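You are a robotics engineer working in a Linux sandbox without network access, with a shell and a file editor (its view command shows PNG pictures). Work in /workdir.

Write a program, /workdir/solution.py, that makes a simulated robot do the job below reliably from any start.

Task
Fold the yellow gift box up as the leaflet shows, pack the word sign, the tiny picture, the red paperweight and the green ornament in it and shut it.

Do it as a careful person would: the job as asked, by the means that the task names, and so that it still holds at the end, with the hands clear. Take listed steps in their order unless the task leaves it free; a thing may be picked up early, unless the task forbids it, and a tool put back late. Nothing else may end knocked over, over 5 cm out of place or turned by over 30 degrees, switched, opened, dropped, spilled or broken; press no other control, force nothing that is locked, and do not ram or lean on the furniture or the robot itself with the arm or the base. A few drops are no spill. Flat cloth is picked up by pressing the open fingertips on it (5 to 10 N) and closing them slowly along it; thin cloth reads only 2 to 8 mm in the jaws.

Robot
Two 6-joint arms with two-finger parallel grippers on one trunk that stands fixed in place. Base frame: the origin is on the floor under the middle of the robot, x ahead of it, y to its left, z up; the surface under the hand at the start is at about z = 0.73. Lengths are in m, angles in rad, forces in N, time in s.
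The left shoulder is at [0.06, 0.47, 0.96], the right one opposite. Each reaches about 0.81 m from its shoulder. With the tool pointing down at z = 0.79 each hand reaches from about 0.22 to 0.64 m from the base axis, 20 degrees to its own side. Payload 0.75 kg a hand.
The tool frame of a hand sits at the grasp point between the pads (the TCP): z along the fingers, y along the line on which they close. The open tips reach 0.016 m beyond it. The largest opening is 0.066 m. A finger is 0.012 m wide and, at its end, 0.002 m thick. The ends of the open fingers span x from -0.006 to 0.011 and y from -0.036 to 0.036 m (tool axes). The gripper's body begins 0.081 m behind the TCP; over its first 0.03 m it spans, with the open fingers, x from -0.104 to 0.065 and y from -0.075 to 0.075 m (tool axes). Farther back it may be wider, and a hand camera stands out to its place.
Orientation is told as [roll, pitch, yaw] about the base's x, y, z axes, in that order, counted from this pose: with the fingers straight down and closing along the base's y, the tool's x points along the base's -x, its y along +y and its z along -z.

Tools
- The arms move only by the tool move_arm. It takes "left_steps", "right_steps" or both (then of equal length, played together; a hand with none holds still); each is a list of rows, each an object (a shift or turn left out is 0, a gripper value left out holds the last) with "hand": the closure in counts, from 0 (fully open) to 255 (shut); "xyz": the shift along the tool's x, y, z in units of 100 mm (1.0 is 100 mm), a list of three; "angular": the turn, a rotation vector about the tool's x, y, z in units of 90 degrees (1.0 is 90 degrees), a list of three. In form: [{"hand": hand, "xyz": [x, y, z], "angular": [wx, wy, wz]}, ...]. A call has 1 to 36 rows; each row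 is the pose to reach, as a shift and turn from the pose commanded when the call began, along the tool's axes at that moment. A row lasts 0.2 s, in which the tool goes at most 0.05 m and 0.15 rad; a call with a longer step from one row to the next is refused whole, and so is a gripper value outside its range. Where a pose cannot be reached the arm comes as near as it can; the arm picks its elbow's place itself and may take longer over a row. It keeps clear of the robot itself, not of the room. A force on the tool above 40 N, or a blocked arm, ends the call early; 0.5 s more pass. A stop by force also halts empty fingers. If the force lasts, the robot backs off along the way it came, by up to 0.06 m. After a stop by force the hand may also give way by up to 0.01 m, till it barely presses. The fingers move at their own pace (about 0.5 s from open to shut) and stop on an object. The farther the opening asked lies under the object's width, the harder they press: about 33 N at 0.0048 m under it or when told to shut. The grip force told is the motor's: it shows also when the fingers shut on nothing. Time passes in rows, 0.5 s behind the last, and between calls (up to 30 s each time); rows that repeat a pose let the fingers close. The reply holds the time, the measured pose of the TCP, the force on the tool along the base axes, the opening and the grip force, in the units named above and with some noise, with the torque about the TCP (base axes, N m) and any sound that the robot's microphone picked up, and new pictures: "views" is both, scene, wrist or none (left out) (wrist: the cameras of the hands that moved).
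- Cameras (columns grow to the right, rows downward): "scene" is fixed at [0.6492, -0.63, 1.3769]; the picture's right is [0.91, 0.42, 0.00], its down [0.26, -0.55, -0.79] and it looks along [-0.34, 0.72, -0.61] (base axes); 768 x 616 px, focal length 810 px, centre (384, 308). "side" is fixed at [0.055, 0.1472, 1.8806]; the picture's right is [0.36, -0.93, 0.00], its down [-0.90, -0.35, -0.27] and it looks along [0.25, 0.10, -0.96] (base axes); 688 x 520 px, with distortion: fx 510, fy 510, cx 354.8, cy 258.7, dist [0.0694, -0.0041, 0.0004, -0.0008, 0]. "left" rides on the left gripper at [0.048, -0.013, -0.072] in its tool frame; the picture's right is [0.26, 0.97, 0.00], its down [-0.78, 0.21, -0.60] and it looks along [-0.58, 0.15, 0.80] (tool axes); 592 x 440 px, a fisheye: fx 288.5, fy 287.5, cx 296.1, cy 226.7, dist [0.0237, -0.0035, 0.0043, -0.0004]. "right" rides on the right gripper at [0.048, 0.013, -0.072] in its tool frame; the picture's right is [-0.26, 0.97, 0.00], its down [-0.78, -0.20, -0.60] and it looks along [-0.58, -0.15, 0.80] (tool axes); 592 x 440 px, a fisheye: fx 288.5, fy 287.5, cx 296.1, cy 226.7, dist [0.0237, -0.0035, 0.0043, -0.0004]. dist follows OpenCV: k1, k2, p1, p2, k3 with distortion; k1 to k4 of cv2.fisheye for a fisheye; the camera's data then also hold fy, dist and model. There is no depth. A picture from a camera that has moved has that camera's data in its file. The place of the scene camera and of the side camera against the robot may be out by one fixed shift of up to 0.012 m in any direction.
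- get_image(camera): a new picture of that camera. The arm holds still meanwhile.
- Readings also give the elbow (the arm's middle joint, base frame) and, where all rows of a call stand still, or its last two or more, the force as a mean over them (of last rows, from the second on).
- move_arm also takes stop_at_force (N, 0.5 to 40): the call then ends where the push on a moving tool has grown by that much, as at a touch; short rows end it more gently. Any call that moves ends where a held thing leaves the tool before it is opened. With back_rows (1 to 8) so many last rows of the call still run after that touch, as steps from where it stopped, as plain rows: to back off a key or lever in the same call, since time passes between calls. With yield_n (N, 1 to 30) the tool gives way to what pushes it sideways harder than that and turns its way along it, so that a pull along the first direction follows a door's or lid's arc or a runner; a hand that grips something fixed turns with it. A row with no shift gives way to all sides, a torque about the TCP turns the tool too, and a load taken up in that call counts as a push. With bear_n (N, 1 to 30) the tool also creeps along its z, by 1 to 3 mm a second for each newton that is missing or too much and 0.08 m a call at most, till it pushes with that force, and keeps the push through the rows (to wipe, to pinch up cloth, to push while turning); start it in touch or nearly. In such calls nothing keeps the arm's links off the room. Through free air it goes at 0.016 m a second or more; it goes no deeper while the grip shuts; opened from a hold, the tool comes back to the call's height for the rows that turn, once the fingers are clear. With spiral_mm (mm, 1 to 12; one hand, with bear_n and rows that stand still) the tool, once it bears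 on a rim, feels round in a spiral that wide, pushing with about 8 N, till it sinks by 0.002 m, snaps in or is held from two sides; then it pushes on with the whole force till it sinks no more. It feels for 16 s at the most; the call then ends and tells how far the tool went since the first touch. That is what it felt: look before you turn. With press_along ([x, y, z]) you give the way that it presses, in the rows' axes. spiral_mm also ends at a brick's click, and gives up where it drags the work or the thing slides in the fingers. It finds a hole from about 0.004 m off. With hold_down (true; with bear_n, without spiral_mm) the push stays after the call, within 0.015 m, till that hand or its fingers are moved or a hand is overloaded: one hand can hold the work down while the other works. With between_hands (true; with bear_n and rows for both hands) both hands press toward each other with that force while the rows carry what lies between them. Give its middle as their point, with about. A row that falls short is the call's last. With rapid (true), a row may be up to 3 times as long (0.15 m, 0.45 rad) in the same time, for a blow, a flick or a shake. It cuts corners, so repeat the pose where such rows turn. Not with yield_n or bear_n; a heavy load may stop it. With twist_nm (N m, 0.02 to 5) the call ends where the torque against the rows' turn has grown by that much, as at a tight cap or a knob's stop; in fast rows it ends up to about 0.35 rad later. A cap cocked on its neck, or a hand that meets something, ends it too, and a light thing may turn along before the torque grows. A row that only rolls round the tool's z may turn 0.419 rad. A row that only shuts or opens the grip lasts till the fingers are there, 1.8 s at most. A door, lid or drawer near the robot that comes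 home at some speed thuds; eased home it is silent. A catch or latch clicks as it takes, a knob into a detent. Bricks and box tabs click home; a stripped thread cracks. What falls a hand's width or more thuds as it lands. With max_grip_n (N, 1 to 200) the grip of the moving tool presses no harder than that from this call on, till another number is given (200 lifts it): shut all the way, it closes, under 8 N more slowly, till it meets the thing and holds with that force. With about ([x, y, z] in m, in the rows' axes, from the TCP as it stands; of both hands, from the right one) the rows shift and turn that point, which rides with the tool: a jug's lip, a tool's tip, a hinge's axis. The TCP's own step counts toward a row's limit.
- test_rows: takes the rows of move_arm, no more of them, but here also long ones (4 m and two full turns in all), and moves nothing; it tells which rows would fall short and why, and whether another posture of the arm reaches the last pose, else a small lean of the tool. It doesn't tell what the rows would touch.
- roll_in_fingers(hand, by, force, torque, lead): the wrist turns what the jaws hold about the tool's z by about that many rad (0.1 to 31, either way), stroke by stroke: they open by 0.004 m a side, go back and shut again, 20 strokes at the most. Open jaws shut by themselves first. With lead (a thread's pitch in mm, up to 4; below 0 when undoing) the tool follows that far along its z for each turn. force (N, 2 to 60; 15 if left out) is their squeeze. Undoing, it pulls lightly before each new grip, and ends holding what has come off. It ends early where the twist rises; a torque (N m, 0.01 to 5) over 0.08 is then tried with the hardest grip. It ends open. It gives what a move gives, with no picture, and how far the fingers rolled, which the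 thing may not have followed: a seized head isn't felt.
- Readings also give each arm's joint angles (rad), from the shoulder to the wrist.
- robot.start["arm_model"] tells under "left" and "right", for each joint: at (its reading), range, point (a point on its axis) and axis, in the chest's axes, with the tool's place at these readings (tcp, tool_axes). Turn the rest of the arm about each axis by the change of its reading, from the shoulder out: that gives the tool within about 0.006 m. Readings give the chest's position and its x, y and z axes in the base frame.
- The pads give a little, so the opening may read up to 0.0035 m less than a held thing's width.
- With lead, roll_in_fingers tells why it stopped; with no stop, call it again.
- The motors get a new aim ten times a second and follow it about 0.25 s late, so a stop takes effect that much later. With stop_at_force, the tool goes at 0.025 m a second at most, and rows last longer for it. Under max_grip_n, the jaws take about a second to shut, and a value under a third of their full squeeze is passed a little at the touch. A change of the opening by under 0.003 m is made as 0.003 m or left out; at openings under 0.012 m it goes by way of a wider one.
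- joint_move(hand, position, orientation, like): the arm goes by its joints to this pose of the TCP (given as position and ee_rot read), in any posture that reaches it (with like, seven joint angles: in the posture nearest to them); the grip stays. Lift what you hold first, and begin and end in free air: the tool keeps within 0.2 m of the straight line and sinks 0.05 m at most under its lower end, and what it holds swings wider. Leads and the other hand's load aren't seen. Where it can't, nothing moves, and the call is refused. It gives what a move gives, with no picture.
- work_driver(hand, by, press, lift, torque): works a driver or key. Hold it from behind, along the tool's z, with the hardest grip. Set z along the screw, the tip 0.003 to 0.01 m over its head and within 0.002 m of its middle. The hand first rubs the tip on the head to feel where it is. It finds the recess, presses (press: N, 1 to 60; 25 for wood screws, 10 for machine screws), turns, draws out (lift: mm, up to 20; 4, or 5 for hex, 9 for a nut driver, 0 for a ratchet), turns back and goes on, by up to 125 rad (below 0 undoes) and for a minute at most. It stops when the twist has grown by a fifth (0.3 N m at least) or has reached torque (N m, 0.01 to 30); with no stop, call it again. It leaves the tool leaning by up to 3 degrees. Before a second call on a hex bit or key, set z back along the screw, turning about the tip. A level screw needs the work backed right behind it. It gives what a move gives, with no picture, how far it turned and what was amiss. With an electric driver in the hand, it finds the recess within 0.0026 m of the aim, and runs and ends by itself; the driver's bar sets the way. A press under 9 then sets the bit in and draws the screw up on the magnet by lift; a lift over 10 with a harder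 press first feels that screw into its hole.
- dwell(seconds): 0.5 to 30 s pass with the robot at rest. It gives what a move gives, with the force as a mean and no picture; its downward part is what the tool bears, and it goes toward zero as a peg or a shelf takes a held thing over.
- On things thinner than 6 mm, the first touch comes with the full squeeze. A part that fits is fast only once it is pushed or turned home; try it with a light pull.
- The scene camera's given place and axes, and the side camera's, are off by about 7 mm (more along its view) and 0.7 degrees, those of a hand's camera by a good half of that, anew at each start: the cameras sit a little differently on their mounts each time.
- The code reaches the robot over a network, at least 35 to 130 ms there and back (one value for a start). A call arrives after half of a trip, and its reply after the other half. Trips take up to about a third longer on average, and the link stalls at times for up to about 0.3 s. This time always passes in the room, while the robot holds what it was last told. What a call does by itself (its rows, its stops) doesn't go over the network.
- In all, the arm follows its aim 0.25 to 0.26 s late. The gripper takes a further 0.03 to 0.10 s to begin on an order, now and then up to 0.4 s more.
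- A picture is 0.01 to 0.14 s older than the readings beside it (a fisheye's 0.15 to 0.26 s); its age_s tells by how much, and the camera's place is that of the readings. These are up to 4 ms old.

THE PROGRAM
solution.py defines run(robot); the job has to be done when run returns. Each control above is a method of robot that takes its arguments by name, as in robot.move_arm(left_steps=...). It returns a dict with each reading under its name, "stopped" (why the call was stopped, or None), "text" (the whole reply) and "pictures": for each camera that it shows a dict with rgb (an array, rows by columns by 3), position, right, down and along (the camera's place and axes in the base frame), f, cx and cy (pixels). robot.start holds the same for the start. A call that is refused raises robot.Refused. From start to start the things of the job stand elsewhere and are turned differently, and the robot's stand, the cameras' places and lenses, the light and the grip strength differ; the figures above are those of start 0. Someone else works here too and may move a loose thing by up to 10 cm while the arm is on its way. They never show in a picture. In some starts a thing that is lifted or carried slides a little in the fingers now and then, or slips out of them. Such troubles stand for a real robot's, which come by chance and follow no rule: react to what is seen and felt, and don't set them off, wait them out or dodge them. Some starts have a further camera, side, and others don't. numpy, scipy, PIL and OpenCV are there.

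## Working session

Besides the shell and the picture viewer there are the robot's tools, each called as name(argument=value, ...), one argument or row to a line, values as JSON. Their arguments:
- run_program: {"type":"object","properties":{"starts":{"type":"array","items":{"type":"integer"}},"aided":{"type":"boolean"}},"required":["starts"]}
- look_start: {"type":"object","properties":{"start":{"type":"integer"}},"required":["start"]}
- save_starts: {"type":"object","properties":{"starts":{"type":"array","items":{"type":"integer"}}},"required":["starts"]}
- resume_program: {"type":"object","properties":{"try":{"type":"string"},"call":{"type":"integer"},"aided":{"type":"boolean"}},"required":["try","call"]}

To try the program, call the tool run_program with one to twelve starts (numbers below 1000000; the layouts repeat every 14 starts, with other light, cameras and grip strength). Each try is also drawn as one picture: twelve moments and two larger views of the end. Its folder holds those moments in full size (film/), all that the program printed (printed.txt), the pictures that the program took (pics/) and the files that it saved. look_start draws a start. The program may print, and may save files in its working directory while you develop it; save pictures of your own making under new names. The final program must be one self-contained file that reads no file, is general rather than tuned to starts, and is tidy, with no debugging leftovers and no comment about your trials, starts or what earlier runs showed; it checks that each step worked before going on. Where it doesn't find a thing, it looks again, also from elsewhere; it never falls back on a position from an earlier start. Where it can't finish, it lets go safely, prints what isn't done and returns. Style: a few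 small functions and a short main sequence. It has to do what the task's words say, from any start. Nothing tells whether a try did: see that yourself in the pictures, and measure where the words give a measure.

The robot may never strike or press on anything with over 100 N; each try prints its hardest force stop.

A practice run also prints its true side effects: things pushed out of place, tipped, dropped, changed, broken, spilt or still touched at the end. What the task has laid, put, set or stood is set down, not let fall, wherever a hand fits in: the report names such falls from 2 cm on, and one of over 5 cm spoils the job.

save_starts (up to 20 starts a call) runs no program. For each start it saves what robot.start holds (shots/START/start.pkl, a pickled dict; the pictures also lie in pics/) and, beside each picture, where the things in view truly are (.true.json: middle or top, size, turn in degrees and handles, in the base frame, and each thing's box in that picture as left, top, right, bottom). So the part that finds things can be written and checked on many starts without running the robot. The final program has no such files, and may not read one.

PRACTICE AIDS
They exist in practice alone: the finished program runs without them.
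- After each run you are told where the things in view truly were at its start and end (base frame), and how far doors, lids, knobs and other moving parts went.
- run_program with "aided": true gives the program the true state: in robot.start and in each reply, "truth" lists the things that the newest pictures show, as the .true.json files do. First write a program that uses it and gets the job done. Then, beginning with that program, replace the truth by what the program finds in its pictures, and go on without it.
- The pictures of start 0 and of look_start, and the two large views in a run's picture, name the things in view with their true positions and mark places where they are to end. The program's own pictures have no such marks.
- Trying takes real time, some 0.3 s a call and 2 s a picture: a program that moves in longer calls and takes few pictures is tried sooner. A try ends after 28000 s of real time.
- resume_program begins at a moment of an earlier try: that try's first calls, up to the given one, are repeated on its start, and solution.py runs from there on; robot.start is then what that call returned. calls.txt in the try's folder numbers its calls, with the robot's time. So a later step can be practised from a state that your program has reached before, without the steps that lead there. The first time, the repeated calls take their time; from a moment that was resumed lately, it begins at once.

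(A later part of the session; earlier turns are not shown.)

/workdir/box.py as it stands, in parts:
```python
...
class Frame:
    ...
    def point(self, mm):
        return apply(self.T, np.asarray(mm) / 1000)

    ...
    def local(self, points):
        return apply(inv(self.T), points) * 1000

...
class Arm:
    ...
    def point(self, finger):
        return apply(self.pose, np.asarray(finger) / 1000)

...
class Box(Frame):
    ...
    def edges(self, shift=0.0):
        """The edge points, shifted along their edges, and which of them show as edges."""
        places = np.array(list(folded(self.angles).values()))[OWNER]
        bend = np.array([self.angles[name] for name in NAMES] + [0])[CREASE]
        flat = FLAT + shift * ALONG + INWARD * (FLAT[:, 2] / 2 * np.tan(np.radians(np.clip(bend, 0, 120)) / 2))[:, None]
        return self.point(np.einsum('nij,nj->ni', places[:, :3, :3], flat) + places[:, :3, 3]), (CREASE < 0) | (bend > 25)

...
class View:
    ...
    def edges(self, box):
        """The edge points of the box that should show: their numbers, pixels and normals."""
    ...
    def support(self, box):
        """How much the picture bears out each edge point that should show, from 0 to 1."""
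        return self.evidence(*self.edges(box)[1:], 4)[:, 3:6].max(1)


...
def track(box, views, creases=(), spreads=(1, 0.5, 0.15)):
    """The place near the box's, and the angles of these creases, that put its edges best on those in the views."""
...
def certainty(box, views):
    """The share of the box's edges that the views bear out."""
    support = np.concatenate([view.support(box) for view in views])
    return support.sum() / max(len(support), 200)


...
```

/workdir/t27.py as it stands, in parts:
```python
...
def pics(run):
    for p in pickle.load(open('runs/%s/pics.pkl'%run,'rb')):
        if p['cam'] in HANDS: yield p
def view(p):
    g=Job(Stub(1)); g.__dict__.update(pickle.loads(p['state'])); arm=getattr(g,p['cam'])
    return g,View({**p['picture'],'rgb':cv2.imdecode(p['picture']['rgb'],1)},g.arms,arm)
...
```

```bash
cd /workdir; cat src/p7.py src/p9.py; cat lg.py tr.sh t26.py t27.py t18.py
```

```text
# ---------------------------------------------------------------- folding the walls

# Places of the box (x, y, yaw) at which both arms can do a step.
STATIONS = {'sides': (0.345, 0.11, -60), 'ears': (0.36, 0.14, -28), 'left front ear': (0.44, 0.168, -26),
            'front': (0.358, 0.078, -22), 'lid': (0.328, 0.13, -18), 'pack': (0.315, 0.08, -42)}
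# A fingertip's way (y, z) from under the front wall till that stands.
STAND = [(-178, 7), (-151, 7), (-148, 13), (-142, 21), (-135, 29), (-127, 36), (-118, 42), (-108, 46), (-99, 44), (-93, 36), (-87, 28),
         (-80, 23), (-74, 22), (-74, 22)]
# The leading fingertip's way while it rolls the inner wall over and down: y, z, opening, tilt, push, press.
ROLL = [(-140, 42, 60, 12, 0, 0), (-122, 51, 60, 12, 0, 0), (-106, 60, 60, 12, 1, 0), (-91, 66, 60, 12, 2, 0), (-77, 68, 60, 12, 3, 0),
        (-65, 68, 60, 12, 3, 1), (-55, 64, 60, 12, 3, 2), (-47, 57, 60, 12, 3, 4), (-42, 49, 60, 12, 2, 5), (-41, 42, 54, 12, 1, 6),
        (-41, 36, 46, 12, 0, 7), (-42, 30, 40, 12, 0, 6), (-44, 24, 33, 10, 0, 6), (-44, 18, 33, 6, 0, 5), (-43, 13, 33, 2, 0, 4),
        (-43, 8, 33, 0, 0, 4)]
# The same for an inner wall that is already bent over: the trailing finger first brings the front wall upright.
REROLL = [(-62, 62, 66, 28, 0, 0), (-47, 58, 66, 28, 0, 0), (-31, 55, 66, 28, 2, 0), (-15, 54, 66, 28, 4, 0), (-25, 47, 54, 27, 5, 0),
          (-34, 41, 43, 25, 5, 2), (-41, 35, 34, 21, 5, 5), (-42, 29, 30, 16, 4, 6), (-43, 23, 30, 11, 3, 6), (-43, 18, 30, 6, 3, 5),
          (-43, 13, 30, 2, 2, 4), (-43, 8, 30, 0, 1, 4)]


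def opposite(name):
    return SIDES[1 - SIDES.index(name)]


def prise_stroke(box, name, y, R, angles, radius=210.5):
    """The poses that take the far edge of the blank up round a side's crease, and the way out to that edge in each."""
    far = Flap(opposite(name), y)
    far.crease = Flap(name, y).crease
    return [box.tool(far.under(a, radius), R, fingertip(R, -far.inward, 56)) for a in angles], [box.way(far.out(a)) for a in angles]


def plan_prise(job, box, name):
    plans, way = [], PANELS[name].way
    slants = list(product((30, 40, 15), (0, -25, 25))) if box.angles[opposite(name)] > 6 else [(7, 0)]
    for y in (0, -25, 25, -50, 50):
        options = []
        for (tilt, swing), flip in product(slants, (1, -1)):
            R = turn(Z, swing) @ lean(way, tilt, Y * flip)
            options.append((abs(swing) / 8 + abs(y) / 25, (y, R, tilt > 20), prise_stroke(box, name, y, R, (0, 13, 26, 40))[0], 56))
        plans.append(plan(job, options, lambda arm: presses(job, box, arm, [(102 * side_of(name), y)])))
        if plans[-1].worth > 20:
            break
    return max(plans, key=lambda found: found.worth)


def prise_side(job, name, tried):
    """Holds a side down and opens the rest of the blank like a book, so that the side stays a little up afterwards.

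    The far edge is taken up by a fingertip that pushes on it: by friction, or from below if it is off the table.
    """
    _, arm, (y, R, below), hold = settle(job, lambda box: plan_prise(job, box, name), STATIONS['sides'], 17)
    push, finger = 2 if below else 6, fingertip(R, -PANELS[name].way, 56)
    angles = np.r_[[0] * 7, 0:3:0.3, 3:12, 12:24:1.5, 24:41:2]
    poses, ways = prise_stroke(job.box, name, y, R, angles, 210.5 - 5 * below)
    seating = np.r_[1.5, 3, 6, 6, 4, 2, 1, [0] * len(angles)]
    forces = [Z * (min(a, 0.8) - press) - way * push for a, way, press in zip(angles, ways, seating)]
    job.press(hold, 20, against=ways[0] * push * 0.5)
    nearing = [moved(poses[0], ways[0] * mm) for mm in np.r_[np.linspace(8 + 5 * below, 0, 4), 0, 0]]
    lift = job.skim(arm, nearing, [forces[7] * share for share in (0, 0, 0.2, 0.6, 1)], 56, finger)
    poses, more = [moved(T, Z * (lift - 1)) for T in poses], 0
    for part in np.array_split(range(len(poses)), 11):
        job.bear(arm, [poses[i] for i in part], [forces[i] - ways[i] * more for i in part], finger)
        if not below and (arm.squeeze > 0.4 or angles[part[0]] == 0):
            more = np.clip(more + 4 - arm.squeeze, -2, 6)
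    job.wait(8)
    job.bear(arm, poses[:17:-2], forces[:17:-2], finger)
    job.go(arm, moved(arm.pose, ways[0] * 18), step=5, rest=0)
    job.rise(arm, 50)
    job.let_go()


def side_stroke(box, flap, R, first=0, last=155):
    """The poses and forces that push a side wall far over, and the fingertip that does it."""
    angles, finger = np.r_[7, 7, 12:135:10, 137:last + 1:4.5], fingertip(R, -flap.inward, 36)
    angles = angles[angles > first - 25]
    tips = [np.maximum(flap.under(a, flap.length) - flap.out(max(a, 72)) * min(10, 5 + a / 12), (-np.inf, -np.inf, 2.5)) for a in angles]
    forces = [flap.out(a + 90) * np.interp(a, (0, 80, 130, 152), (0, 4, 5, 10)) + flap.inward * np.interp(a, (30, 80), (4, 0)) for a in angles]
    return [box.tool(tip, R, finger) for tip in tips], [box.way(force) * (a > first) for a, force in zip(angles, forces)], finger


def plan_side(job, box, name):
    plans = []
    for end in (1, -1):
        options = []
        for y, tilt, swing, flip in product((10, 30), (12, 24, 36), (0, -25, 25), (1, -1)):
            flap = Flap(name, y * end)
            R = turn(Z, swing) @ lean(flap.inward, tilt, Y * flip)
            poses = side_stroke(box, flap, R)[0]
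            options.append((y / 20 + tilt / 12 + abs(swing) / 8, (flap, R), [backed(poses[0], 75)] + poses[::4] + poses[-1:], 36))
        spots = [(x * side_of(name), y * end) for y in (0, -20) for x in (-10, -35)]
        plans.append(plan(job, options, lambda arm: presses(job, box, arm, spots)))
    return max(plans, key=lambda found: found.worth)


def fold_side(job, name, tried):
    """Gets a finger under a side wall and holds it far over, so that it springs back to upright."""
    _, arm, (flap, R), hold = settle(job, lambda box: plan_side(job, box, name), STATIONS['sides'], 17)
    poses, forces, finger = side_stroke(job.box, flap, R, job.box.angles[name] - 10, 155 + 5 * tried)
    outward = job.box.way(-flap.inward)
    start = moved(poses[0], outward * 9)
    job.press(hold, 22, against=outward * 4)
    job.descend(arm, start, 36, slanting=True)
    job.go(arm, start, step=3, free=False)
    job.bear(arm, [blend(start, poses[0], 0.5), poses[0]] + poses[:-5], [0 * Z, forces[0] / 3] + forces[:-5], finger)
    for T, force in zip(poses[-5:], forces[-5:]):
        if arm.force < 27:
            job.bear(arm, [T], [force], finger)
    job.wait(20)
    job.go(arm, *[moved(arm.pose, outward * mm + Z * h) for mm, h in ((30, 10), (40, 70))], step=10)
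    job.let_go()


def ear_stroke(box, name, R, last=145):
    """The poses and forces that push an ear far round, low down."""
    side, first = PANELS[name].parent, box.angles[name]
    angles = np.r_[first, first, first, np.linspace(first, last, 16)]
    places = [folded({side: min(90, box.angles[side] + 4), name: a})[name] for a in angles]
    tips = np.array([apply(M, (97 * side_of(name), 101 * PANELS[name].way[1], -3)) for M in places])
    tips[:3] += np.outer((1, 0.65, 0.3), 34 * PANELS[side].way if first < 0 else -21 * places[0][:3, 2])
    return [box.tool(tip, R, TIP) for tip in tips], [box.way(M[:3, 2]) * max(a - max(first, 0), 0) / 80 for M, a in zip(places, angles)]


def plan_ear(job, box, name):
    s, end, options = side_of(name), PANELS[name].way[1], []
    for swing, tilt, spin in product((0, -20, 20, 30), (40, 47), (0, 180, 90)):
        R = lean(turn(Z, swing * s * end) @ Y * -end, tilt) @ turn(Z, spin)
        poses = ear_stroke(box, name, R)[0]
        options.append(((tilt - 40) / 5 + swing ** 2 / 100 + 10 * (spin == 90), R, [backed(poses[0], 75)] + poses[::6] + poses[-1:], 0))
    spots = [(x * s, y * end) for x, y in ((0, -20), (-35, -20), (0, -45), (-35, -45), (0, 10))]
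    return plan(job, options, lambda arm: presses(job, box, arm, spots))


def fold_ear(job, name, tried):
    _, arm, R, hold = settle(job, lambda box: plan_ear(job, box, name), STATIONS.get(name, STATIONS['ears']))
    job.press(hold, 18)
    poses, forces = ear_stroke(job.box, name, R, min(145 + 9 * tried, 165))
    job.descend(arm, poses[0], 0, slanting=True)
    job.go(arm, poses[0], step=3)
    job.bear(arm, poses, forces)
    job.wait(15)
    job.go(arm, *poses[-2:-9:-1], step=8, rest=0)
    job.rise(arm, 50)
    job.let_go()


def stand_stroke(box, R):
    return [box.tool((-30, y, z), R, toe(R)) for y, z in STAND]


def roll_stroke(box, x, flip):
    """The stages of rolling the inner wall over, and their poses."""
    stages = REROLL if box.angles['top'] + box.angles['inner'] > 55 else ROLL
    axes = [lean(Y, tilt, X * flip) for _, _, _, tilt, _, _ in stages]
    return stages, [box.tool((x, y, z), R, fingertip(R, Y, opening)) for (y, z, opening, *_), R in zip(stages, axes)]


def squeezing(box, x, flip, y, tilt):
    return box.tool((x, y, 8), lean(Y, tilt, X * flip), TIP)


def plan_front(job, box):
    options = []
    for x, flip, swing in product((-15, 0, 12), (1, -1), (20, 35, 0)):
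        R = lean(turn(Z, swing) @ Y, 45)
        stand, roll = stand_stroke(box, R), roll_stroke(box, x, flip)[1]
        poses = stand[::3] + [blend(stand[-1], roll[0], 0.5)] + roll[::3] + [squeezing(box, x, flip, -62, -4)]
        options.append((abs(swing - 20) / 10 + (x + 15) / 8, (x, R, flip), poses, 60))
    spots = [('left side', -110, y) for y in (20, 30, 10)]
    return plan(job, options, lambda arm: pinches(job, box, arm, spots, [87], [np.eye(4), box.tipped(230, 6)]))


def stand_front(job, arm, R):
    """Tips the box to get a finger under the front wall, and holds that wall upright so that its crease sets."""
    box, hold, poses = job.box, job.hold, stand_stroke(job.box, R)
    job.go(hold.arm, box.tipped(230, 6) @ hold.pose, step=5, free=False)
    job.descend(arm, poses[0], 0, slanting=True)
    job.go(arm, *poses[:2], step=5, free=False)
    job.go(hold.arm, hold.pose, step=5, free=False)
    job.weigh_down(14)
    job.work(arm, poses[2:], [box.way(Y * np.interp(y, (-150, -100, -73), (0, 2, 6.5))) for y, _ in STAND[2:]], toe(R))
    job.wait(20)
    back = [moved(poses[-1], box.way(-Y * mm)) for mm in (0, 5, 12, 22, 34, 55, 75)]
    job.work(arm, back, [box.way(Y * f) for f in (6, 4, 2, 1, 0, 0, 0)], toe(R))
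    job.go(arm, moved(back[-1], Z * 60))


def latch_front(job, arm, x, flip):
    """Rolls the inner wall over and down, squeezes it against the front wall and rocks it till its tabs click."""
    box, (stages, poses), job.heard = job.box, roll_stroke(job.box, x, flip), ''
    job.descend(arm, poses[0], stages[0][2])
    for T, (_, _, arm.grip, _, push, press) in zip(poses, stages):
        job.work(arm, [T], [box.way(Y * push - Z * press)])
    arm.grip = 0
    job.work(arm, [squeezing(box, x, flip, y, 0) for y in (-59, -61, -62, -62)], [0 * Z] * 4)
    for tilt in (12, -2, 12, -2, 15, -4, 15, 0):
        if 'click' not in job.heard:
            job.work(arm, [squeezing(box, x, flip, -65, tilt)] * 3, [0 * Z] * 3)
    job.work(arm, [squeezing(box, x, flip, -66, 0)] * 3, [0 * Z] * 3)
    job.go(arm, arm.pose, grip=OPEN, rest=4, free=False)
    job.rise(arm, 60)


def fold_front(job, name, tried):
    _, arm, (x, R, flip), hold = settle(job, lambda box: plan_front(job, box), STATIONS['front'])
    job.pinch(hold)
    if job.box.angles['front'] < 35:
        stand_front(job, arm, R)
    else:
        job.weigh_down(14)
    job.observe({'front': 53, 'top': job.box.angles['top'], 'inner': job.box.angles['inner']})
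    if job.box.angles['front'] < 35:
        raise Trouble('the front wall did not come up')
    latch_front(job, arm, x, flip)
    job.let_go()


# ---------------------------------------------------------------- the job

def attempt(job, step, name, tried, expected):
    """Does a step, which should leave the expected angles, and looks what came of it."""
    try:
        step(job, name, tried)
    except Trouble as trouble:
        print('%s: %s' % (name, trouble))
        job.let_go()
    job.observe(expected)


def insist(job, step, name, least, expected):
    """Repeats a step till the pictures show a crease folded that far."""
    tried = 0
    while job.box.angles[name] < least * (1 - 0.025 * min(tried, 5)):
        if tried == 7:
            raise Trouble('the crease of the %s is not folded' % name)
        attempt(job, step, name, tried, expected)
        tried += 1


def fold_sides(job):
    for name in SIDES:
        insist(job, prise_side, name, 9, {name: 15, opposite(name): job.box.angles[opposite(name)]})
    for name in sorted(SIDES, key=lambda name: -plan_side(job, job.box, name).worth):
        insist(job, fold_side, name, 84, {name: 93, name.replace('side', 'front ear'): -40, name.replace('side', 'back ear'): -40})


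def fold_ears(job):
    for name in ('right front ear', 'right back ear', 'left back ear', 'left front ear'):
        insist(job, fold_ear, name, 86 if 'back' in name else 77, {name: 88, PANELS[name].parent: 86})


def fold_front_wall(job):
    insist(job, fold_front, 'front', 80, {'front': 89, 'top': 80, 'inner': 99})
    job.box = job.box.bent({'front': 89, 'top': 80, 'inner': 99, 'left front ear': 90, 'right front ear': 90, **dict.fromkeys(SIDES, 88)})


def fold_lid(job):
    insist(job, raise_lid, 'back', 33, {'back': 47, 'lid': 11})
    for name, least in (('left wing', 65), ('right wing', 65), ('tuck', 47)):
        insist(job, turn_flap, name, least, {'back': job.box.angles['back'], 'lid': job.box.angles['lid'], name: least + 15})
    for name in ('left wing', 'right wing'):
        insist(job, mash_wing, name, 89, {'back': 12, 'lid': 0, name: 97})


def shut(job):
    for tried in range(6):
        attempt(job, shut_lid, 'lid', tried, {'back': 87, 'lid': 92, 'tuck': 86})
        if lid_ajar(job.box) < 3:
            return
    raise Trouble('the lid does not stay shut')


def run(robot):
    job, steps = Job(robot), [Job.survey, fold_sides, fold_ears, fold_front_wall, fold_lid, pack, shut]
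    try:
        while steps:
            steps[0](job)
            steps.pop(0)
    except Trouble as trouble:
        print('Not done: %s (%s).' % (', '.join(step.__name__.replace('_', ' ') for step in steps), trouble))
        with suppress(Trouble):
            job.let_go()
"""Compact view of logs: lg.py run starts [from-step]"""
import sys,re
run=sys.argv[1]
for k in sys.argv[2].split(','):
    print('--- start',k); out=''; on=len(sys.argv)<4
    for l in open('runs/%s_start%s/log.txt'%(run,k)):
        l=l.rstrip()
        if not on and sys.argv[3] in l and l.startswith('=='): on=True
        if not on: continue
        m=re.match(r'== (.*): call (\d+)',l)
        if m:
            n=m.group(1).strip(); n=re.sub(r'(left|right) (front |back )?(\w)\w+$',lambda x:(x.group(1)[0]+(x.group(2) or ' ')[0].strip()+x.group(3)).upper(),n)
            out+=(' ' if n in('carry','swivel','stand_front','latch_front','swing_lid','tuck_in') else '\n')+'%s@%s'%(n,m.group(2)); continue
        if l.startswith('  seen'):
            m=re.match(r'  seen (\S+) (\S+) (\S+) (\(.*?\))? ?(.*?) ?views (\d+) cert (\S+)',l); out+=' [%s%s c%s]'%(m.group(5),' v'+m.group(6) if m.group(6)!='2' else '',m.group(7)[2:])
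        elif l.startswith('  settle'): out+=' w'+''.join(l.split()[1:3])[:3]
        elif l.startswith('   held'): out+=' held('+' '.join(x for x in re.findall(r'[A-Z]+-?\d+',l) if int(re.search(r'-?\d+',x).group())>100 or x.startswith(('FW9','FW8','TK','LID','BW')) and abs(int(re.search(r'-?\d+',x).group()))>3)+')'
        elif 'PRINT' in l: pass
        elif 'TROUBLE' in l: out+=' !!'+l[10:75]
        else: out+=' '+l.strip()[:(110 if 'stopped' in l else 170)]
    print(out.strip())
tr () 
{ 
    awk -v a=$2 -v b=$3 '$1+0>=a && $1+0<=b' runs/$1/trace.txt | sed -E 's/ +/ /g; s/\[ /[/g; s/ \]/]/g; s/\. / /g; s/\.\]/]/g'
}
import pickle,cv2,numpy as np,sys
P=pickle.load(open('runs/%s/pics.pkl'%sys.argv[1],'rb')); ns=eval(sys.argv[2])
ims=[]
for p in P:
    if p['n'] in ns:
        im=cv2.imdecode(p['picture']['rgb'],1)[...,::-1].copy(); im=cv2.resize(im,(592,440)); cv2.putText(im,'%d %s'%(p['n'],p['cam']),(5,20),0,.7,(0,0,255),2); ims.append(im)
        t=p['truth']; b=t.get('yellow gift box',{}); print(p['n'],p['cam'],b.get('centre'),b.get('yaw'),b.get('tilt'),{k:round(v['now']) for k,v in t.items() if 'now' in v and k in('front wall','wall top','inner wall','back wall','lid','lid flap','left lid wing','right lid wing')})
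while len(ims)%2: ims.append(ims[0]*0)
cv2.imwrite('pics/m.png',np.vstack([np.hstack(ims[i:i+2]) for i in range(0,len(ims),2)]))
from dev2 import *
def pics(run):
    for p in pickle.load(open('runs/%s/pics.pkl'%run,'rb')):
        if p['cam'] in HANDS: yield p
def view(p):
    g=Job(Stub(1)); g.__dict__.update(pickle.loads(p['state'])); arm=getattr(g,p['cam'])
    return g,View({**p['picture'],'rgb':cv2.imdecode(p['picture']['rgb'],1)},g.arms,arm)
if __name__=='__main__':
  for run,n in (('090_start3',866),('090_start4',883),('090_start6',835),('090_start10',994)):
    for p in pics(run):
        if p['n']==n:
            g,v=view(p); b=track(g.box,[v],['lid']); print(run,'%.2f'%certainty(b,[v]),len(v.support(b)),g.box.local(b.point((0,0,0))).round(1),round(b.yaw-g.box.yaw,1),round(b.angles['lid']))
from dev2 import *
def restore(run,n):
    L=[l for l in pickle.load(open('runs/%s/log.pkl'%run,'rb')) if l['n']<=n]; g=Job(Stub(1)); g.__dict__.update(pickle.loads(L[-1]['state'])); g.table,g.around=[l for l in L if l.get('table')][-1]['table']; return g,L[-1]
if __name__=='__main__':
    job,l=restore('079_start2',9999); print(l['tag'],job.box.x,job.box.y,job.box.yaw,{k:(round(p.x,3),round(p.y,3),round(p.yaw)) for k,p in job.gifts.items()})
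    name='tiny picture'; gift,box=GIFTS[name],job.box; slot = Place(*box.point((*gift.slot, 0))[:2], box.yaw, CARD)
    things = cloud(box.standing(), *job.table.tall, *[place.solid(GIFTS[other]) for other, place in job.gifts.items() if other != name])
    for what,place,op in (('take',job.gifts[name],66),('put',slot,59)):
      for spin in (0,90,180,270):
        o=''
        for pitch in (-40,-30,-20,-10,0,10,20,30,40):
            best=(-99,0,0)
            for roll in (0,8,-8,16,-16,23,-23,30,-30):
                T=gripping(place,spin,pitch,roll,op); h,room=job.right.sweep([T,moved(T,Z*60)],op)
                if room>0:
                    w=min(room,20,3*distance(things,h))-abs(roll)/3
                    if w>best[0]: best=(w,roll,room)
            o+=' %9s'%('%.0f/%d/%.0f'%best if best[0]>-99 else '-')
        print(what,'%3d'%spin,o)
```

```bash
cd /workdir; . ./tr.sh; tr 092_start12 876 915 | cut -c1-200; cat full_dev.py; cat dev2.py | head -120
```

```text
877 r r9 [286.5 50 77.6] [352.5 47.6 76.9] F [-4 -16 1] o 66.0 g 0.1 miss [-2.7 -0.5 -0.1]
879 r r10 [289 52.5 17.3] [355 50.5 17.4] F [-0 4 3] o 66.0 g 0.0 miss [-0.4 2.2 0]
880 r r3 [288.8 50.7 13.2] [354.8 48.8 13.1] F [-1 -1 7] o 66.0 g 0.1 miss [-0.5 0.6 0.9]
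881 r r6 [297.1 51.1 13.3] [347.9 49.6 13.3] F [-1 -1 8] o 50.9 g 32.5 miss [0.2 1.1 2]
882 r r5 [297.1 49 50.9] [348 47.4 51] F [1 3 -7] o 50.9 g 33.2 miss [0.2 -1 -2.3]
883 r r5 [256 57.8 53.5] [306.9 56.5 53.2] F [1 2 -4] o 50.9 g 32.6 miss [3 -0.1 -0.1]
884 r r5 [211.3 61.3 50.4] [262.2 60 49.4] F [3 17 -5] o 50.9 g 33.2 miss [2.7 -1.5 -3.6]
885 r r5 [165.9 65.9 56.5] [216.8 64.8 54.9] F [1 11 -4] o 50.9 g 33.3 miss [1.8 1.2 2]
886 r r5 [121.9 61.5 52.6] [172.8 60.7 50.6] F [-1 7 -4] o 50.9 g 33.1 miss [2.4 -1.8 -2.2]
887 r r5 [77.1 58.8 54.8] [127.9 58.3 52] F [0 -1 -2] o 50.9 g 32.6 miss [1.9 -0.1 -0.6]
888 r r5 [35.9 51.6 53.2] [86.7 51.3 50.1] F [-2 17 -5] o 50.9 g 32.8 miss [4.7 0.1 -2.5]
889 r r5 [-9.6 40.8 52.7] [41.1 40.5 48.7] F [-4 15 -6] o 50.9 g 32.2 miss [2.5 -0.4 -3.5]
890 r r6 [-51.7 26.4 54.5] [-1 26.6 50.1] F [2 -2 -4] o 50.9 g 33.1 miss [2.8 -1.2 -2.1]
892 r r3 [-53.1 29 57.8] [-2.4 29.1 53.1] F [-0 -1 -1] o 50.9 g 32.5 miss [1.5 1.3 1]
893 r r5 [-11.8 40.4 55.7] [38.9 40.3 51.5] F [4 -16 1] o 50.9 g 32.7 miss [0.3 -0.7 -0.7]
894 r r5 [31 50.5 54.5] [81.8 50.1 51] F [3 -17 2] o 50.9 g 33.3 miss [-0.1 -1 -1.3]
895 r r5 [75.7 58.9 54.4] [126.5 58.5 51.6] F [2 -16 3] o 50.9 g 32.7 miss [0.6 0.1 -1]
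896 r r5 [117.4 63.6 53.7] [168.2 62.9 51.3] F [-0 -18 2] o 50.9 g 33.4 miss [-2.1 0.4 -1.3]
897 r r5 [163.4 64.2 53.4] [214.3 63.2 51.5] F [-0 2 -3] o 50.9 g 32.6 miss [-0.6 -0.4 -1.2]
898 r r5 [206.2 62.6 52.4] [257.1 61.4 51] F [-3 -15 2] o 50.9 g 32.9 miss [-2.3 -0.1 -1.8]
899 r r5 [249.4 58.2 53.6] [300.3 57 52.9] F [-2 -12 2] o 50.9 g 32.3 miss [-3.5 0.4 -0.2]
900 r r6 [295 50.1 49.8] [345.8 48.8 49.7] F [2 7 -1] o 50.9 g 32.7 miss [-1.9 0.3 -3.6]
901 r r5 [294.3 45.8 28.3] [345.2 44.2 28.1] F [-3 -10 4] o 50.9 g 32.6 miss [-2.5 -4 -4]
902 r r5 [295.6 52 19.2] [346.5 50.6 19] F [-4 -14 8] o 50.9 g 33.1 miss [-1.2 2 6.3]
903 r r5 [290.4 52.7 15.4] [351 51.1 15.2] F [-5 -13 3] o 60.7 g 0.1 miss [-0.4 0.5 -2.8]
904 r r1 [290.4 52.7 13.5] [351.1 51.1 13.3] F [-5 -15 4] o 60.7 g 0.1 miss [0.1 0.1 -1.9]
905 r r8 [291.2 52.7 90.5] [351.9 51.1 90.4] F [0 1 -6] o 60.7 g 0.1 miss [0.8 0.1 -4.8]
906 r r18 [222.6 -274.4 230.9] [263.2 -319.5 231] F [2 6 -2] o 60.7 g 0.1 miss [0.7 -1.9 -3]
907 l r18 [-27.9 44 156.4] [-44.6 -19.9 155.9] F [-8 2 1] o 66.0 g 0.1 miss [0.4 2.2 -0.4]
909 l r17 [-179.3 174.7 233.8] [-135.7 125.1 234.5] F [8 -0 -0] o 66.0 g 0.0 miss [0.1 -2.2 0.1]
910 r r26 [36.6 -100.3 142.8] [89.2 -60.7 142.9] F [1 -8 0] o 65.8 g 0.0 miss [1.2 1.7 -2]
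912 r r25 [219.9 -271.2 232.5] [264.1 -319.9 232.5] F [1 8 -0] o 65.8 g 0.0 miss [-0.2 -0.5 -1.5]
913 r r15 [280.4 14.8 102.9] [344.5 0.1 102.9] F [-1 -7 2] o 65.8 g 0.1 miss [0 0.2 -0.8]
915 r r9 [285.7 52.8 77] [351.4 50.6 76.7] F [-4 -17 2] o 65.8 g 0.0 miss [-2.4 -0.8 -0.4]
import sys; sys.path.insert(0,'/workdir')
from dev2 import *
def main(g):
    g.survey(); B.fold_sides(g); B.fold_ears(g); B.fold_front_wall(g); B.fold_lid(g); B.pack(g); B.shut(g); g.peek('end')
def run(robot): drive(robot,main)
"""Development wrapper: logs estimates against the truth, saves state for resuming."""
import pickle, copy, traceback, time, sys, os
import box as B
from box import *
np.set_printoptions(precision=3,suppress=True,linewidth=200)
TRUE={'front':'front wall','top':'wall top','inner':'inner wall','back':'back wall','lid':'lid','tuck':'lid flap','left wing':'left lid wing','right wing':'right lid wing'}
def short(n): return {'lid':'LID','tuck':'TK','front':'FW','back':'BW','top':'WT','inner':'IW'}.get(n) or ''.join(w[0] for w in n.split()).upper()
class Dev(Job):
    def __init__(s,robot,run=None):
        super().__init__(robot); s.D=D=type('D',(),{})(); D.log=[]; D.truth={}; D.pics=[]; D.n=0; D.time=robot.start['time']; D.out=open('log.txt','w'); D.tr=open('trace.txt','w'); D.reply=robot.start; D.t0=time.time(); D.peek=True; D.spent=[0,0]
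        if run:
            L=pickle.load(open('/workdir/runs/%s/log.pkl'%run,'rb')); t=robot.start['time']
            k=max(i for i in range(len(L)) if abs(L[i]['time']-t)<=min(abs(l['time']-t) for l in L)+1e-6); D.log=L[:k+1]
            s.__dict__.update(pickle.loads(L[k]['state'])); s.table,s.around=[l for l in D.log if l.get('table')][-1]['table']; D.truth=L[k]['truth']; D.n=L[k]['n']; s.say('restored',k,L[k]['time'],t,L[k].get('tag'))
        else: s.note(robot.start)
    def say(s,*a): print(*a,file=s.D.out,flush=True); print(*a,file=s.D.tr,flush=True)
    def state(s): return pickle.dumps({k:v for k,v in s.__dict__.items() if k not in('robot','D','table','around')})
    def note(s,r):
        D=s.D; D.time=r.get('time',D.time)
        for t in r.get('truth',[]): D.truth[t['name'].replace('yellow gift box ','')]=t
    def mark(s,tag,quiet=False):
        D=s.D; D.log.append(dict(time=D.time,n=D.n,state=s.state(),truth=dict(D.truth),tag=tag,table=(s.table,s.around) if s.table and not any(l.get('table') and l['table'][0] is s.table for l in D.log) else None))
        if not quiet: s.say('== %s: call %d, %.0f s, real %.0f (moves %.0f pics %.0f)'%(tag,D.n,D.time,time.time()-D.t0,*D.spent))
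    def call(s,control,**kw):
        D=s.D; t=time.time(); r=super().call(control,**kw); D.spent[control=='get_image']+=time.time()-t; D.n+=1; s.note(r)
        if control=='get_image':
            for cam,p in r['pictures'].items():
                with open('pics.stream','ab') as f: pickle.dump(dict(n=D.n,cam=cam,picture={**p,'rgb':cv2.imencode('.png',p['rgb'])[1]},state=s.state(),truth=dict(D.truth)),f)
                D.pics.append(0)
        else:
            D.reply=r; extra=[l for l in r['text'].split('\n') if not l.strip().startswith(('left_','right_','time','chest','left joints','right joints','stops so far','hardest press'))]
            if 1:
                for a in s.arms:
                    if a.name+'_steps' in kw:
                        R=s.box.T[:3,:3].T; f=[s.box.local(a.point((0,k*a.opening/2,16))).round(1) for k in (1,-1)]
                        print('%d %s r%d'%(D.n,a.name[0],len(kw[a.name+'_steps'])),*f[:1+(a.opening>1)],'F',(R@r[a.name+'_wrist_force']).round(),'o %.1f g %.1f'%(a.opening,r[a.name+'_grasp_force']),'miss',(R@(a.pose[:3,3]-a.chain(a.goal+a.offset)[0][:3,3])*1000).round(1),file=D.tr,flush=True)
            if extra: s.say('   >> call %d'%D.n,' | '.join(extra)[:200])
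        return r
    def play(s,orders,**kw):
        N=max(map(len,orders.values())); m=1e9
        for i in list(range(0,N,3))+[N-1]:
            H=[np.vstack(a.hull((orders[a][min(i,len(orders[a])-1)]-a.load-a.sag if a in orders else a.q)+a.offset)) for a in s.arms]; m=min(m,distance(cloud(H[0]),H[1]))
        if m<10: s.say('   !! hands within %.0f mm at call %d'%(m,s.D.n))
        return super().play(orders,**kw)
    def true(s,n):
        t=s.D.truth.get(TRUE.get(n,n)) or s.D.truth.get(n+' wall'); return t['now'] if t and 'now' in t else np.nan
    def angles(s,names=NAMES[1:]): return ' '.join('%s%.0f'%(short(n),s.true(n)) for n in names if abs(s.true(n))>.5)
    def info(s):
        t=s.D.truth.get('yellow gift box'); return '(%.3f %.3f %.1f tilt %s)'%(*t['centre'][:2],t['yaw'],t['tilt']) if t else ''
    def peek(s,tag=''):
        if s.D.peek and s.D.truth: s.call('get_image',camera='scene'); s.say('  ',tag,s.angles(),s.info(),'open %.1f %.1f'%(s.left.opening,s.right.opening))
    def wait(s,seconds):
        super().wait(seconds)
        if seconds>10 or getattr(s.D,'peek_all',0): s.peek('held')
    def survey(s):
        super().survey(); s.say('survey',round(s.box.x,3),round(s.box.y,3),round(s.box.yaw,1),s.info(),len(s.table.board)); s.mark('survey')
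    def observe(s,expected={},*a,**k):
        n=len(s.D.pics); super().observe(expected,*a,**k); b=s.box
        s.say('  seen %.3f %.3f %.1f'%(b.x,b.y,b.yaw),s.info(),' '.join('%s %.0f/%.0f'%(short(k),b.angles[k],s.true(k)) for k in NAMES[1:] if k in expected or abs(b.angles[k]-s.true(k))>7),'views %d cert %.2f'%(len(s.D.pics)-n,B.last_cert),'call %d'%s.D.n); s.mark('seen',True)
    def save(s): pickle.dump(s.D.log,open('log.pkl','wb')); f=open('pics.stream','ab+'); f.seek(0); pickle.dump([pickle.load(f) for _ in s.D.pics],open('pics.pkl','wb')); os.remove('pics.stream')
def traced(g,name,show=lambda r,a:''):
    f=getattr(B,name)
    def w(*a,**k):
        r=f(*a,**k); t=show(r,a)
        if t is not None: g.say('  %s'%name,t)
        return r
    setattr(B,name,w)
def stepped(g,name):
    f=getattr(B,name)
    def w(job,*a):
        g.mark('%s %s'%(name,a[0] if a and isinstance(a[0],str) else ''))
        try: return f(job,*a)
        except Trouble as t: g.say('  TROUBLE',t,[(x.name,x.lineno) for x in traceback.extract_tb(t.__traceback__)[1:4]]); raise
    setattr(B,name,w)
def brief(c):
    if isinstance(c,np.ndarray): return str(c[:,2].round(1))+'x%+.0f'%c[2,0] if c.shape==(3,3) else ''
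    if isinstance(c,tuple): return ','.join(map(brief,c))
    if isinstance(c,Flap): return 'y%.0f'%c.crease[1]
    return str(c) if isinstance(c,(int,float)) else ''
def tell(p,box):
    if not p.arm: return 'none'
    h=p.hold; return '%.0f %s %s hold %s %s'%(p.worth,p.arm.name,brief(p.choice),box.local(apply(h.pose,h.finger/1000))[:2].round(),(box.T[:3,:3].T@h.pose[:3,2]).round(1))
def instrument(g):
    import importlib
    cert=B.certainty
    def c(*a): B.last_cert=cert(*a); return B.last_cert
    B.certainty=c; B.print=lambda *a:(g.say('  PRINT',*a),print(*a))
    traced(g,'settle',lambda r,a:tell(r,g.box))
    def gift(r,a):
        p=g.gifts[a[1]]; t=g.D.truth.get(a[1]); l=g.box.local(p.point((0,0,0)))
        return '%s %.2f f%d err(%.0f %.0f) in box (%.0f %.0f %.0f) call %d'%(a[1],p.score,p.floor,(p.x-t['centre'][0])*1e3,(p.y-t['centre'][1])*1e3,l[0],l[1],p.yaw-g.box.yaw,g.D.n) if t else a[1]
    traced(g,'find_gift',gift)
    for n in ('swivel','prise_side','mash_wing','move_gift','draw_nearer','fold_side','fold_ear','fold_front','stand_front','latch_front','carry','raise_lid','turn_flap','mash_flap','pack_gift','shut_lid','swing_lid','tuck_in'):
        if hasattr(B,n): stepped(g,n)
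def drive(robot,main,run=None):
    import importlib; keep=dict(B.__dict__)
    g=Dev(robot,run); instrument(g)
    try: main(g); g.mark('end')
    except Exception as e: g.say('FAILED',repr(e),[(f.name,f.lineno) for f in traceback.extract_tb(e.__traceback__)]); print('FAILED',repr(e))
    finally: g.save(); B.__dict__.update(keep)
class Stub:
    Refused=KeyError
    def __init__(s,n): s.start=pickle.load(open('/workdir/shots/%d/start.pkl'%n,'rb'))
class Dry(Job):
    """Follows orders perfectly, to check plans offline."""
    def __init__(s,n):
        super().__init__(Stub(1)); s.box,s.table=pickle.load(open('/workdir/tables.pkl','rb'))[n]; s.around=s.table.tall+s.table.low; s.calls=0; s.heard='click'; s.near=60
        for a in s.arms: a.q=a.goal=a.joints(pose([0.3,-0.3*a.side,0.98],DOWN))
    def play(s,orders,**kw):
        N=max(map(len,orders.values()))
        for i in list(range(0,N,3))+[N-1]:
            H=[np.vstack(a.hull((orders[a][min(i,len(orders[a])-1)]-a.load-a.sag if a in orders else a.q)+a.offset)) for a in s.arms]; m=distance(cloud(H[0]),H[1]); s.near=min(s.near,m)
            if m<10: print('   !! hands %.0f'%m,[f.name for f in traceback.extract_stack()[-5:-1]])
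        for a in orders: a.force=0; a.squeeze=4; a.q=a.goal; a.opening=a.grip or getattr(s,'held',0)
        s.calls+=1
    def clamp(s,arm,T,opening=46): s.descend(arm,T,opening,slanting=True); s.go(arm,T,grip=0); arm.opening=3
    def wait(s,t): s.held=0
    def snap(s,arm): pass
    def observe(s,expected={}):
        free=[a for a in s.arms if not s.hold or a is not s.hold.arm]; spot=np.mean([PANELS[name].outline.mean(0) for name in expected or ['base']], 0) / 2
```

```bash
cd /workdir; cat > t28.py <<'E'
from t27 import *
import sys
ims=[]
for run in ['092_start%d'%k for k in (12,14,16,19,21,22,23,24)]:
    c=0
    for p in pics(run):
        g=pickle.loads(p['state']); a=g[p['cam']]
        if g['gifts'] and a.grip==0 and a.opening>8:
            c+=1
            if c>4: break
            g,v=view(p); b=track(g.box,[v]); t=p['truth']['yellow gift box']
            print(run,p['n'],'open %.0f'%a.opening,'cert %.2f'%certainty(b,[v]),len(v.support(b)),'sum %.0f'%v.support(b).sum(),g.box.local(b.point((0,0,0))).round(1),round(b.yaw-g.box.yaw,1),'unmoved cert %.2f'%certainty(g.box,[v]))
            if run in('092_start12','092_start24'):
                im=cv2.imdecode(p['picture']['rgb'],1)[...,::-1].copy(); i,uv,n=v.edges(b); s=v.support(b)
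                for q,w in zip(uv,s): cv2.circle(im,tuple(int(x) for x in q),1,(0,int(255*w),int(255*(1-w))),-1)
                ims.append(cv2.resize(im,(592,440)))
ims=[ims[0],ims[1],ims[5],ims[6]]
cv2.imwrite('pics/m.png',np.vstack([np.hstack(ims[i:i+2]) for i in range(0,len(ims),2)]))
E
python3 t28.py
```

```text
092_start12 860 open 25 cert 0.63 265 sum 168 [-1.5 -1.3  0. ] 0.2 unmoved cert 0.46
092_start12 891 open 51 cert 0.68 493 sum 334 [ 0.4 13.1  0. ] -0.8 unmoved cert 0.47
092_start12 929 open 51 cert 0.74 454 sum 337 [-2.1  7.1  0. ] -0.9 unmoved cert 0.50
092_start12 967 open 52 cert 0.76 465 sum 355 [-1.5  7.6  0. ] 0.6 unmoved cert 0.43
092_start14 776 open 17 cert 0.64 514 sum 329 [ 0.4 -2.4  0. ] -0.8 unmoved cert 0.46
092_start14 807 open 53 cert 0.13 463 sum 62 [-9.4  1.7  0. ] -0.2 unmoved cert 0.12
092_start16 742 open 17 cert 0.64 397 sum 252 [-0.3 -0.   0. ] -1.1 unmoved cert 0.56
092_start16 773 open 51 cert 0.63 509 sum 322 [-0.6 19.   0. ] -2.5 unmoved cert 0.43
092_start16 811 open 51 cert 0.65 483 sum 312 [-0.5 19.9  0. ] 0.4 unmoved cert 0.47
092_start16 849 open 51 cert 0.64 482 sum 308 [-0.5 18.   0. ] 0.6 unmoved cert 0.46
092_start19 788 open 25 cert 0.46 310 sum 143 [-3.1  0.6  0. ] 0.4 unmoved cert 0.44
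092_start19 826 open 25 cert 0.50 310 sum 154 [-2.2  0.1  0. ] 0.1 unmoved cert 0.44
092_start19 864 open 25 cert 0.52 323 sum 168 [-2.4 -0.   0. ] 0.1 unmoved cert 0.41
092_start19 895 open 51 cert 0.62 440 sum 275 [-0.5  9.2  0. ] 0.2 unmoved cert 0.49
092_start21 783 open 17 cert 0.61 337 sum 204 [ 0.7 -2.8  0. ] -0.1 unmoved cert 0.43
092_start21 831 open 51 cert 0.71 477 sum 338 [ 0.6 12.6  0. ] 0.1 unmoved cert 0.45
092_start21 869 open 51 cert 0.70 461 sum 323 [ 0.3 13.6  0. ] 0.3 unmoved cert 0.49
092_start21 907 open 51 cert 0.71 479 sum 341 [ 0.5 12.3  0. ] 0.3 unmoved cert 0.48
092_start22 749 open 25 cert 0.60 423 sum 256 [-0.6 -0.9  0. ] -1.1 unmoved cert 0.56
092_start22 780 open 51 cert 0.64 546 sum 352 [-1.3 22.9  0. ] 0.6 unmoved cert 0.48
092_start22 818 open 51 cert 0.61 526 sum 323 [-0.9 21.3  0. ] 0.6 unmoved cert 0.46
092_start22 856 open 51 cert 0.62 513 sum 319 [-0.5 21.1  0. ] 0.6 unmoved cert 0.46
092_start23 1223 open 17 cert 0.57 252 sum 143 [ 1.1 -2.4  0. ] 0.9 unmoved cert 0.39
092_start23 1255 open 51 cert 0.68 524 sum 355 [-0.7 25.1  0. ] 0.6 unmoved cert 0.54
092_start23 1293 open 51 cert 0.71 493 sum 350 [ 0.1 23.1  0. ] 0.8 unmoved cert 0.53
092_start23 1331 open 51 cert 0.69 489 sum 337 [-0.3 24.2  0. ] 0.8 unmoved cert 0.54
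092_start24 820 open 17 cert 0.75 543 sum 406 [-1.9  1.5  0. ] 0.2 unmoved cert 0.56
092_start24 851 open 52 cert 0.78 410 sum 318 [-1.7  4.5  0. ] -0.3 unmoved cert 0.65
092_start24 882 open 34 cert 0.74 544 sum 402 [-2.3  7.8  0. ] -0.5 unmoved cert 0.70
092_start24 920 open 34 cert 0.77 566 sum 436 [-0.7  0.5  0. ] 0.1 unmoved cert 0.68
```

View /workdir/pics/m.png

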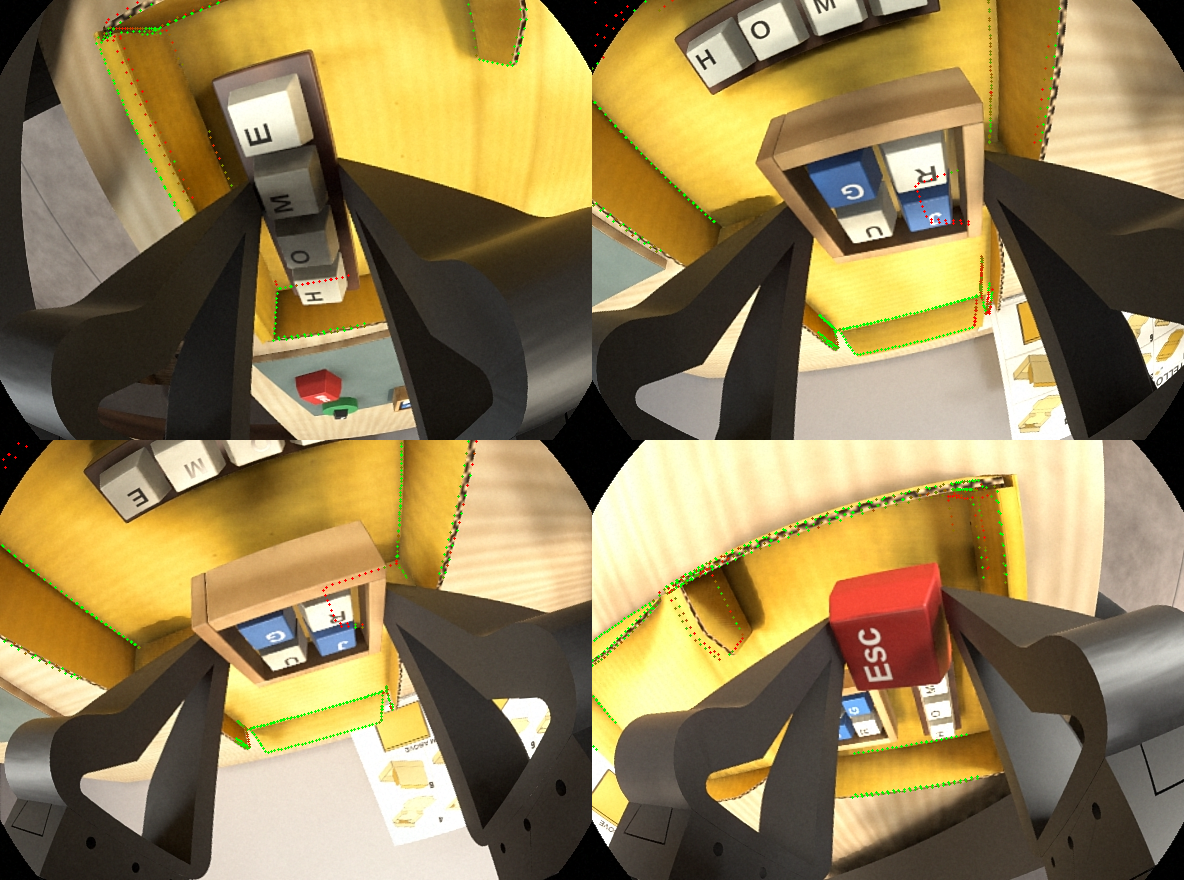

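```bash
cd /workdir; python3 lg.py 092 14 mash_wing | cut -c1-900; grep -n "seen\|TROUBLE\|>>" runs/092_start14/log.txt | tail -12 | cut -c1-220; python3 t26.py 092_start14 "range(790,860)"; grep -i "someone\|moved by\|shifted" -r runs/09*/*.txt | head
```

```text
--- start 14
mash_wing LW@625 carry@625 [ c79] w15l [BW 26/25 LID 7/7 c70] [BW 7/6 LID 2/4 LW 95/95 c86]
mash_wing RW@680 w12l [BW 10/7 LID 2/4 c81] [BW 4/5 LID 5/4 RW 102/102 c82] carry@714 [ c74] wnon find_gift word sign 0.44 f9 err(1 5) in box (226 50 190) call 741 find_gift tiny picture 0.48 f9 err(3 7) in box (329 54 177) call 747 find_gift red paperweight 0.70 f9 err(3 5) in box (229 -49 108) call 753 find_gift green ornament 0.50 f9 err(3 5) in box (324 -43 53) call 759 find_gift word sign 0.46 f9 err(2 5) in box (227 50 190) call 761
move_gift word sign@761 [ c76] find_gift word sign 0.42 f3 err(1 7) in box (-20 -23 179) call 790 find_gift tiny picture 0.44 f9 err(4 7) in box (329 56 177) call 792
move_gift tiny picture@792 FAILED Trouble('the box is not to be made out') [('drive', 98), ('main', 4), ('pack', 1628), ('attempt', 1759), ('observe', 58), ('observe', 1034)]
66:  seen 0.330 0.129 -17.6 (0.330 0.125 -18.0 tilt 0)  views 2 cert 0.80 call 553
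68:  seen 0.329 0.132 -17.2 (0.330 0.129 -18.0 tilt 0) BW 47/45 LID 5/6 views 2 cert 0.73 call 569
69:  seen 0.329 0.135 -17.9 (0.330 0.130 -18.0 tilt 0) BW 47/45 LID 6/8 RW 85/85 views 2 cert 0.79 call 589
72:  seen 0.331 0.137 -17.3 (0.331 0.133 -18.0 tilt 0) BW 45/45 LID 9/8 views 2 cert 0.76 call 605
73:  seen 0.331 0.138 -18.0 (0.332 0.133 -19.0 tilt 0) BW 24/24 LID 6/7 TK 60/60 views 2 cert 0.80 call 625
76:  seen 0.328 0.131 -17.6 (0.329 0.126 -18.0 tilt 0)  views 2 cert 0.79 call 646
78:  seen 0.328 0.130 -17.7 (0.329 0.128 -18.0 tilt 0) BW 26/25 LID 7/7 views 2 cert 0.70 call 662
79:  seen 0.329 0.132 -18.3 (0.330 0.128 -19.0 tilt 0) BW 7/6 LID 2/4 LW 95/95 views 2 cert 0.86 call 680
82:  seen 0.331 0.134 -18.1 (0.331 0.130 -19.0 tilt 0) BW 10/7 LID 2/4 views 2 cert 0.81 call 696
83:  seen 0.329 0.134 -18.2 (0.330 0.130 -19.0 tilt 0) BW 4/5 LID 5/4 RW 102/102 views 2 cert 0.82 call 714
85:  seen 0.315 0.082 -41.7 (0.314 0.077 -42.0 tilt 0)  views 2 cert 0.74 call 735
93:  seen 0.315 0.081 -41.8 (0.314 0.077 -42.0 tilt 0)  views 2 cert 0.76 call 788
790 right [0.314, 0.077, 0.731] -42.0 0 {'back wall': 6, 'front wall': 89, 'wall top': 84, 'lid': 4, 'left lid wing': 95, 'lid flap': 60, 'right lid wing': 102, 'inner wall': 95}
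792 right [0.314, 0.077, 0.731] -42.0 0 {'back wall': 6, 'front wall': 89, 'wall top': 84, 'lid': 4, 'left lid wing': 95, 'lid flap': 60, 'right lid wing': 102, 'inner wall': 95}
794 right [0.314, 0.077, 0.731] -42.0 0 {'back wall': 6, 'front wall': 89, 'wall top': 84, 'lid': 4, 'left lid wing': 95, 'lid flap': 60, 'right lid wing': 102, 'inner wall': 95}
807 right [0.236, 0.118, 0.731] -41.0 0 {'back wall': 7, 'front wall': 89, 'wall top': 84, 'lid': 5, 'left lid wing': 95, 'lid flap': 60, 'right lid wing': 102, 'inner wall': 95}
824 left [0.234, 0.119, 0.731] -41.0 0 {'back wall': 7, 'front wall': 89, 'wall top': 84, 'lid': 5, 'left lid wing': 95, 'lid flap': 60, 'right lid wing': 102, 'inner wall': 95}
827 right [0.234, 0.119, 0.731] -41.0 0 {'back wall': 7, 'front wall': 89, 'wall top': 84, 'lid': 5, 'left lid wing': 95, 'lid flap': 60, 'right lid wing': 102, 'inner wall': 95}
830 left [0.234, 0.119, 0.731] -41.0 0 {'back wall': 7, 'front wall': 89, 'wall top': 84, 'lid': 5, 'left lid wing': 95, 'lid flap': 60, 'right lid wing': 102, 'inner wall': 95}
833 right [0.234, 0.119, 0.731] -41.0 0 {'back wall': 7, 'front wall': 89, 'wall top': 84, 'lid': 5, 'left lid wing': 95, 'lid flap': 60, 'right lid wing': 102, 'inner wall': 95}
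836 left [0.234, 0.119, 0.731] -41.0 0 {'back wall': 7, 'front wall': 89, 'wall top': 84, 'lid': 5, 'left lid wing': 95, 'lid flap': 60, 'right lid wing': 102, 'inner wall': 95}
```

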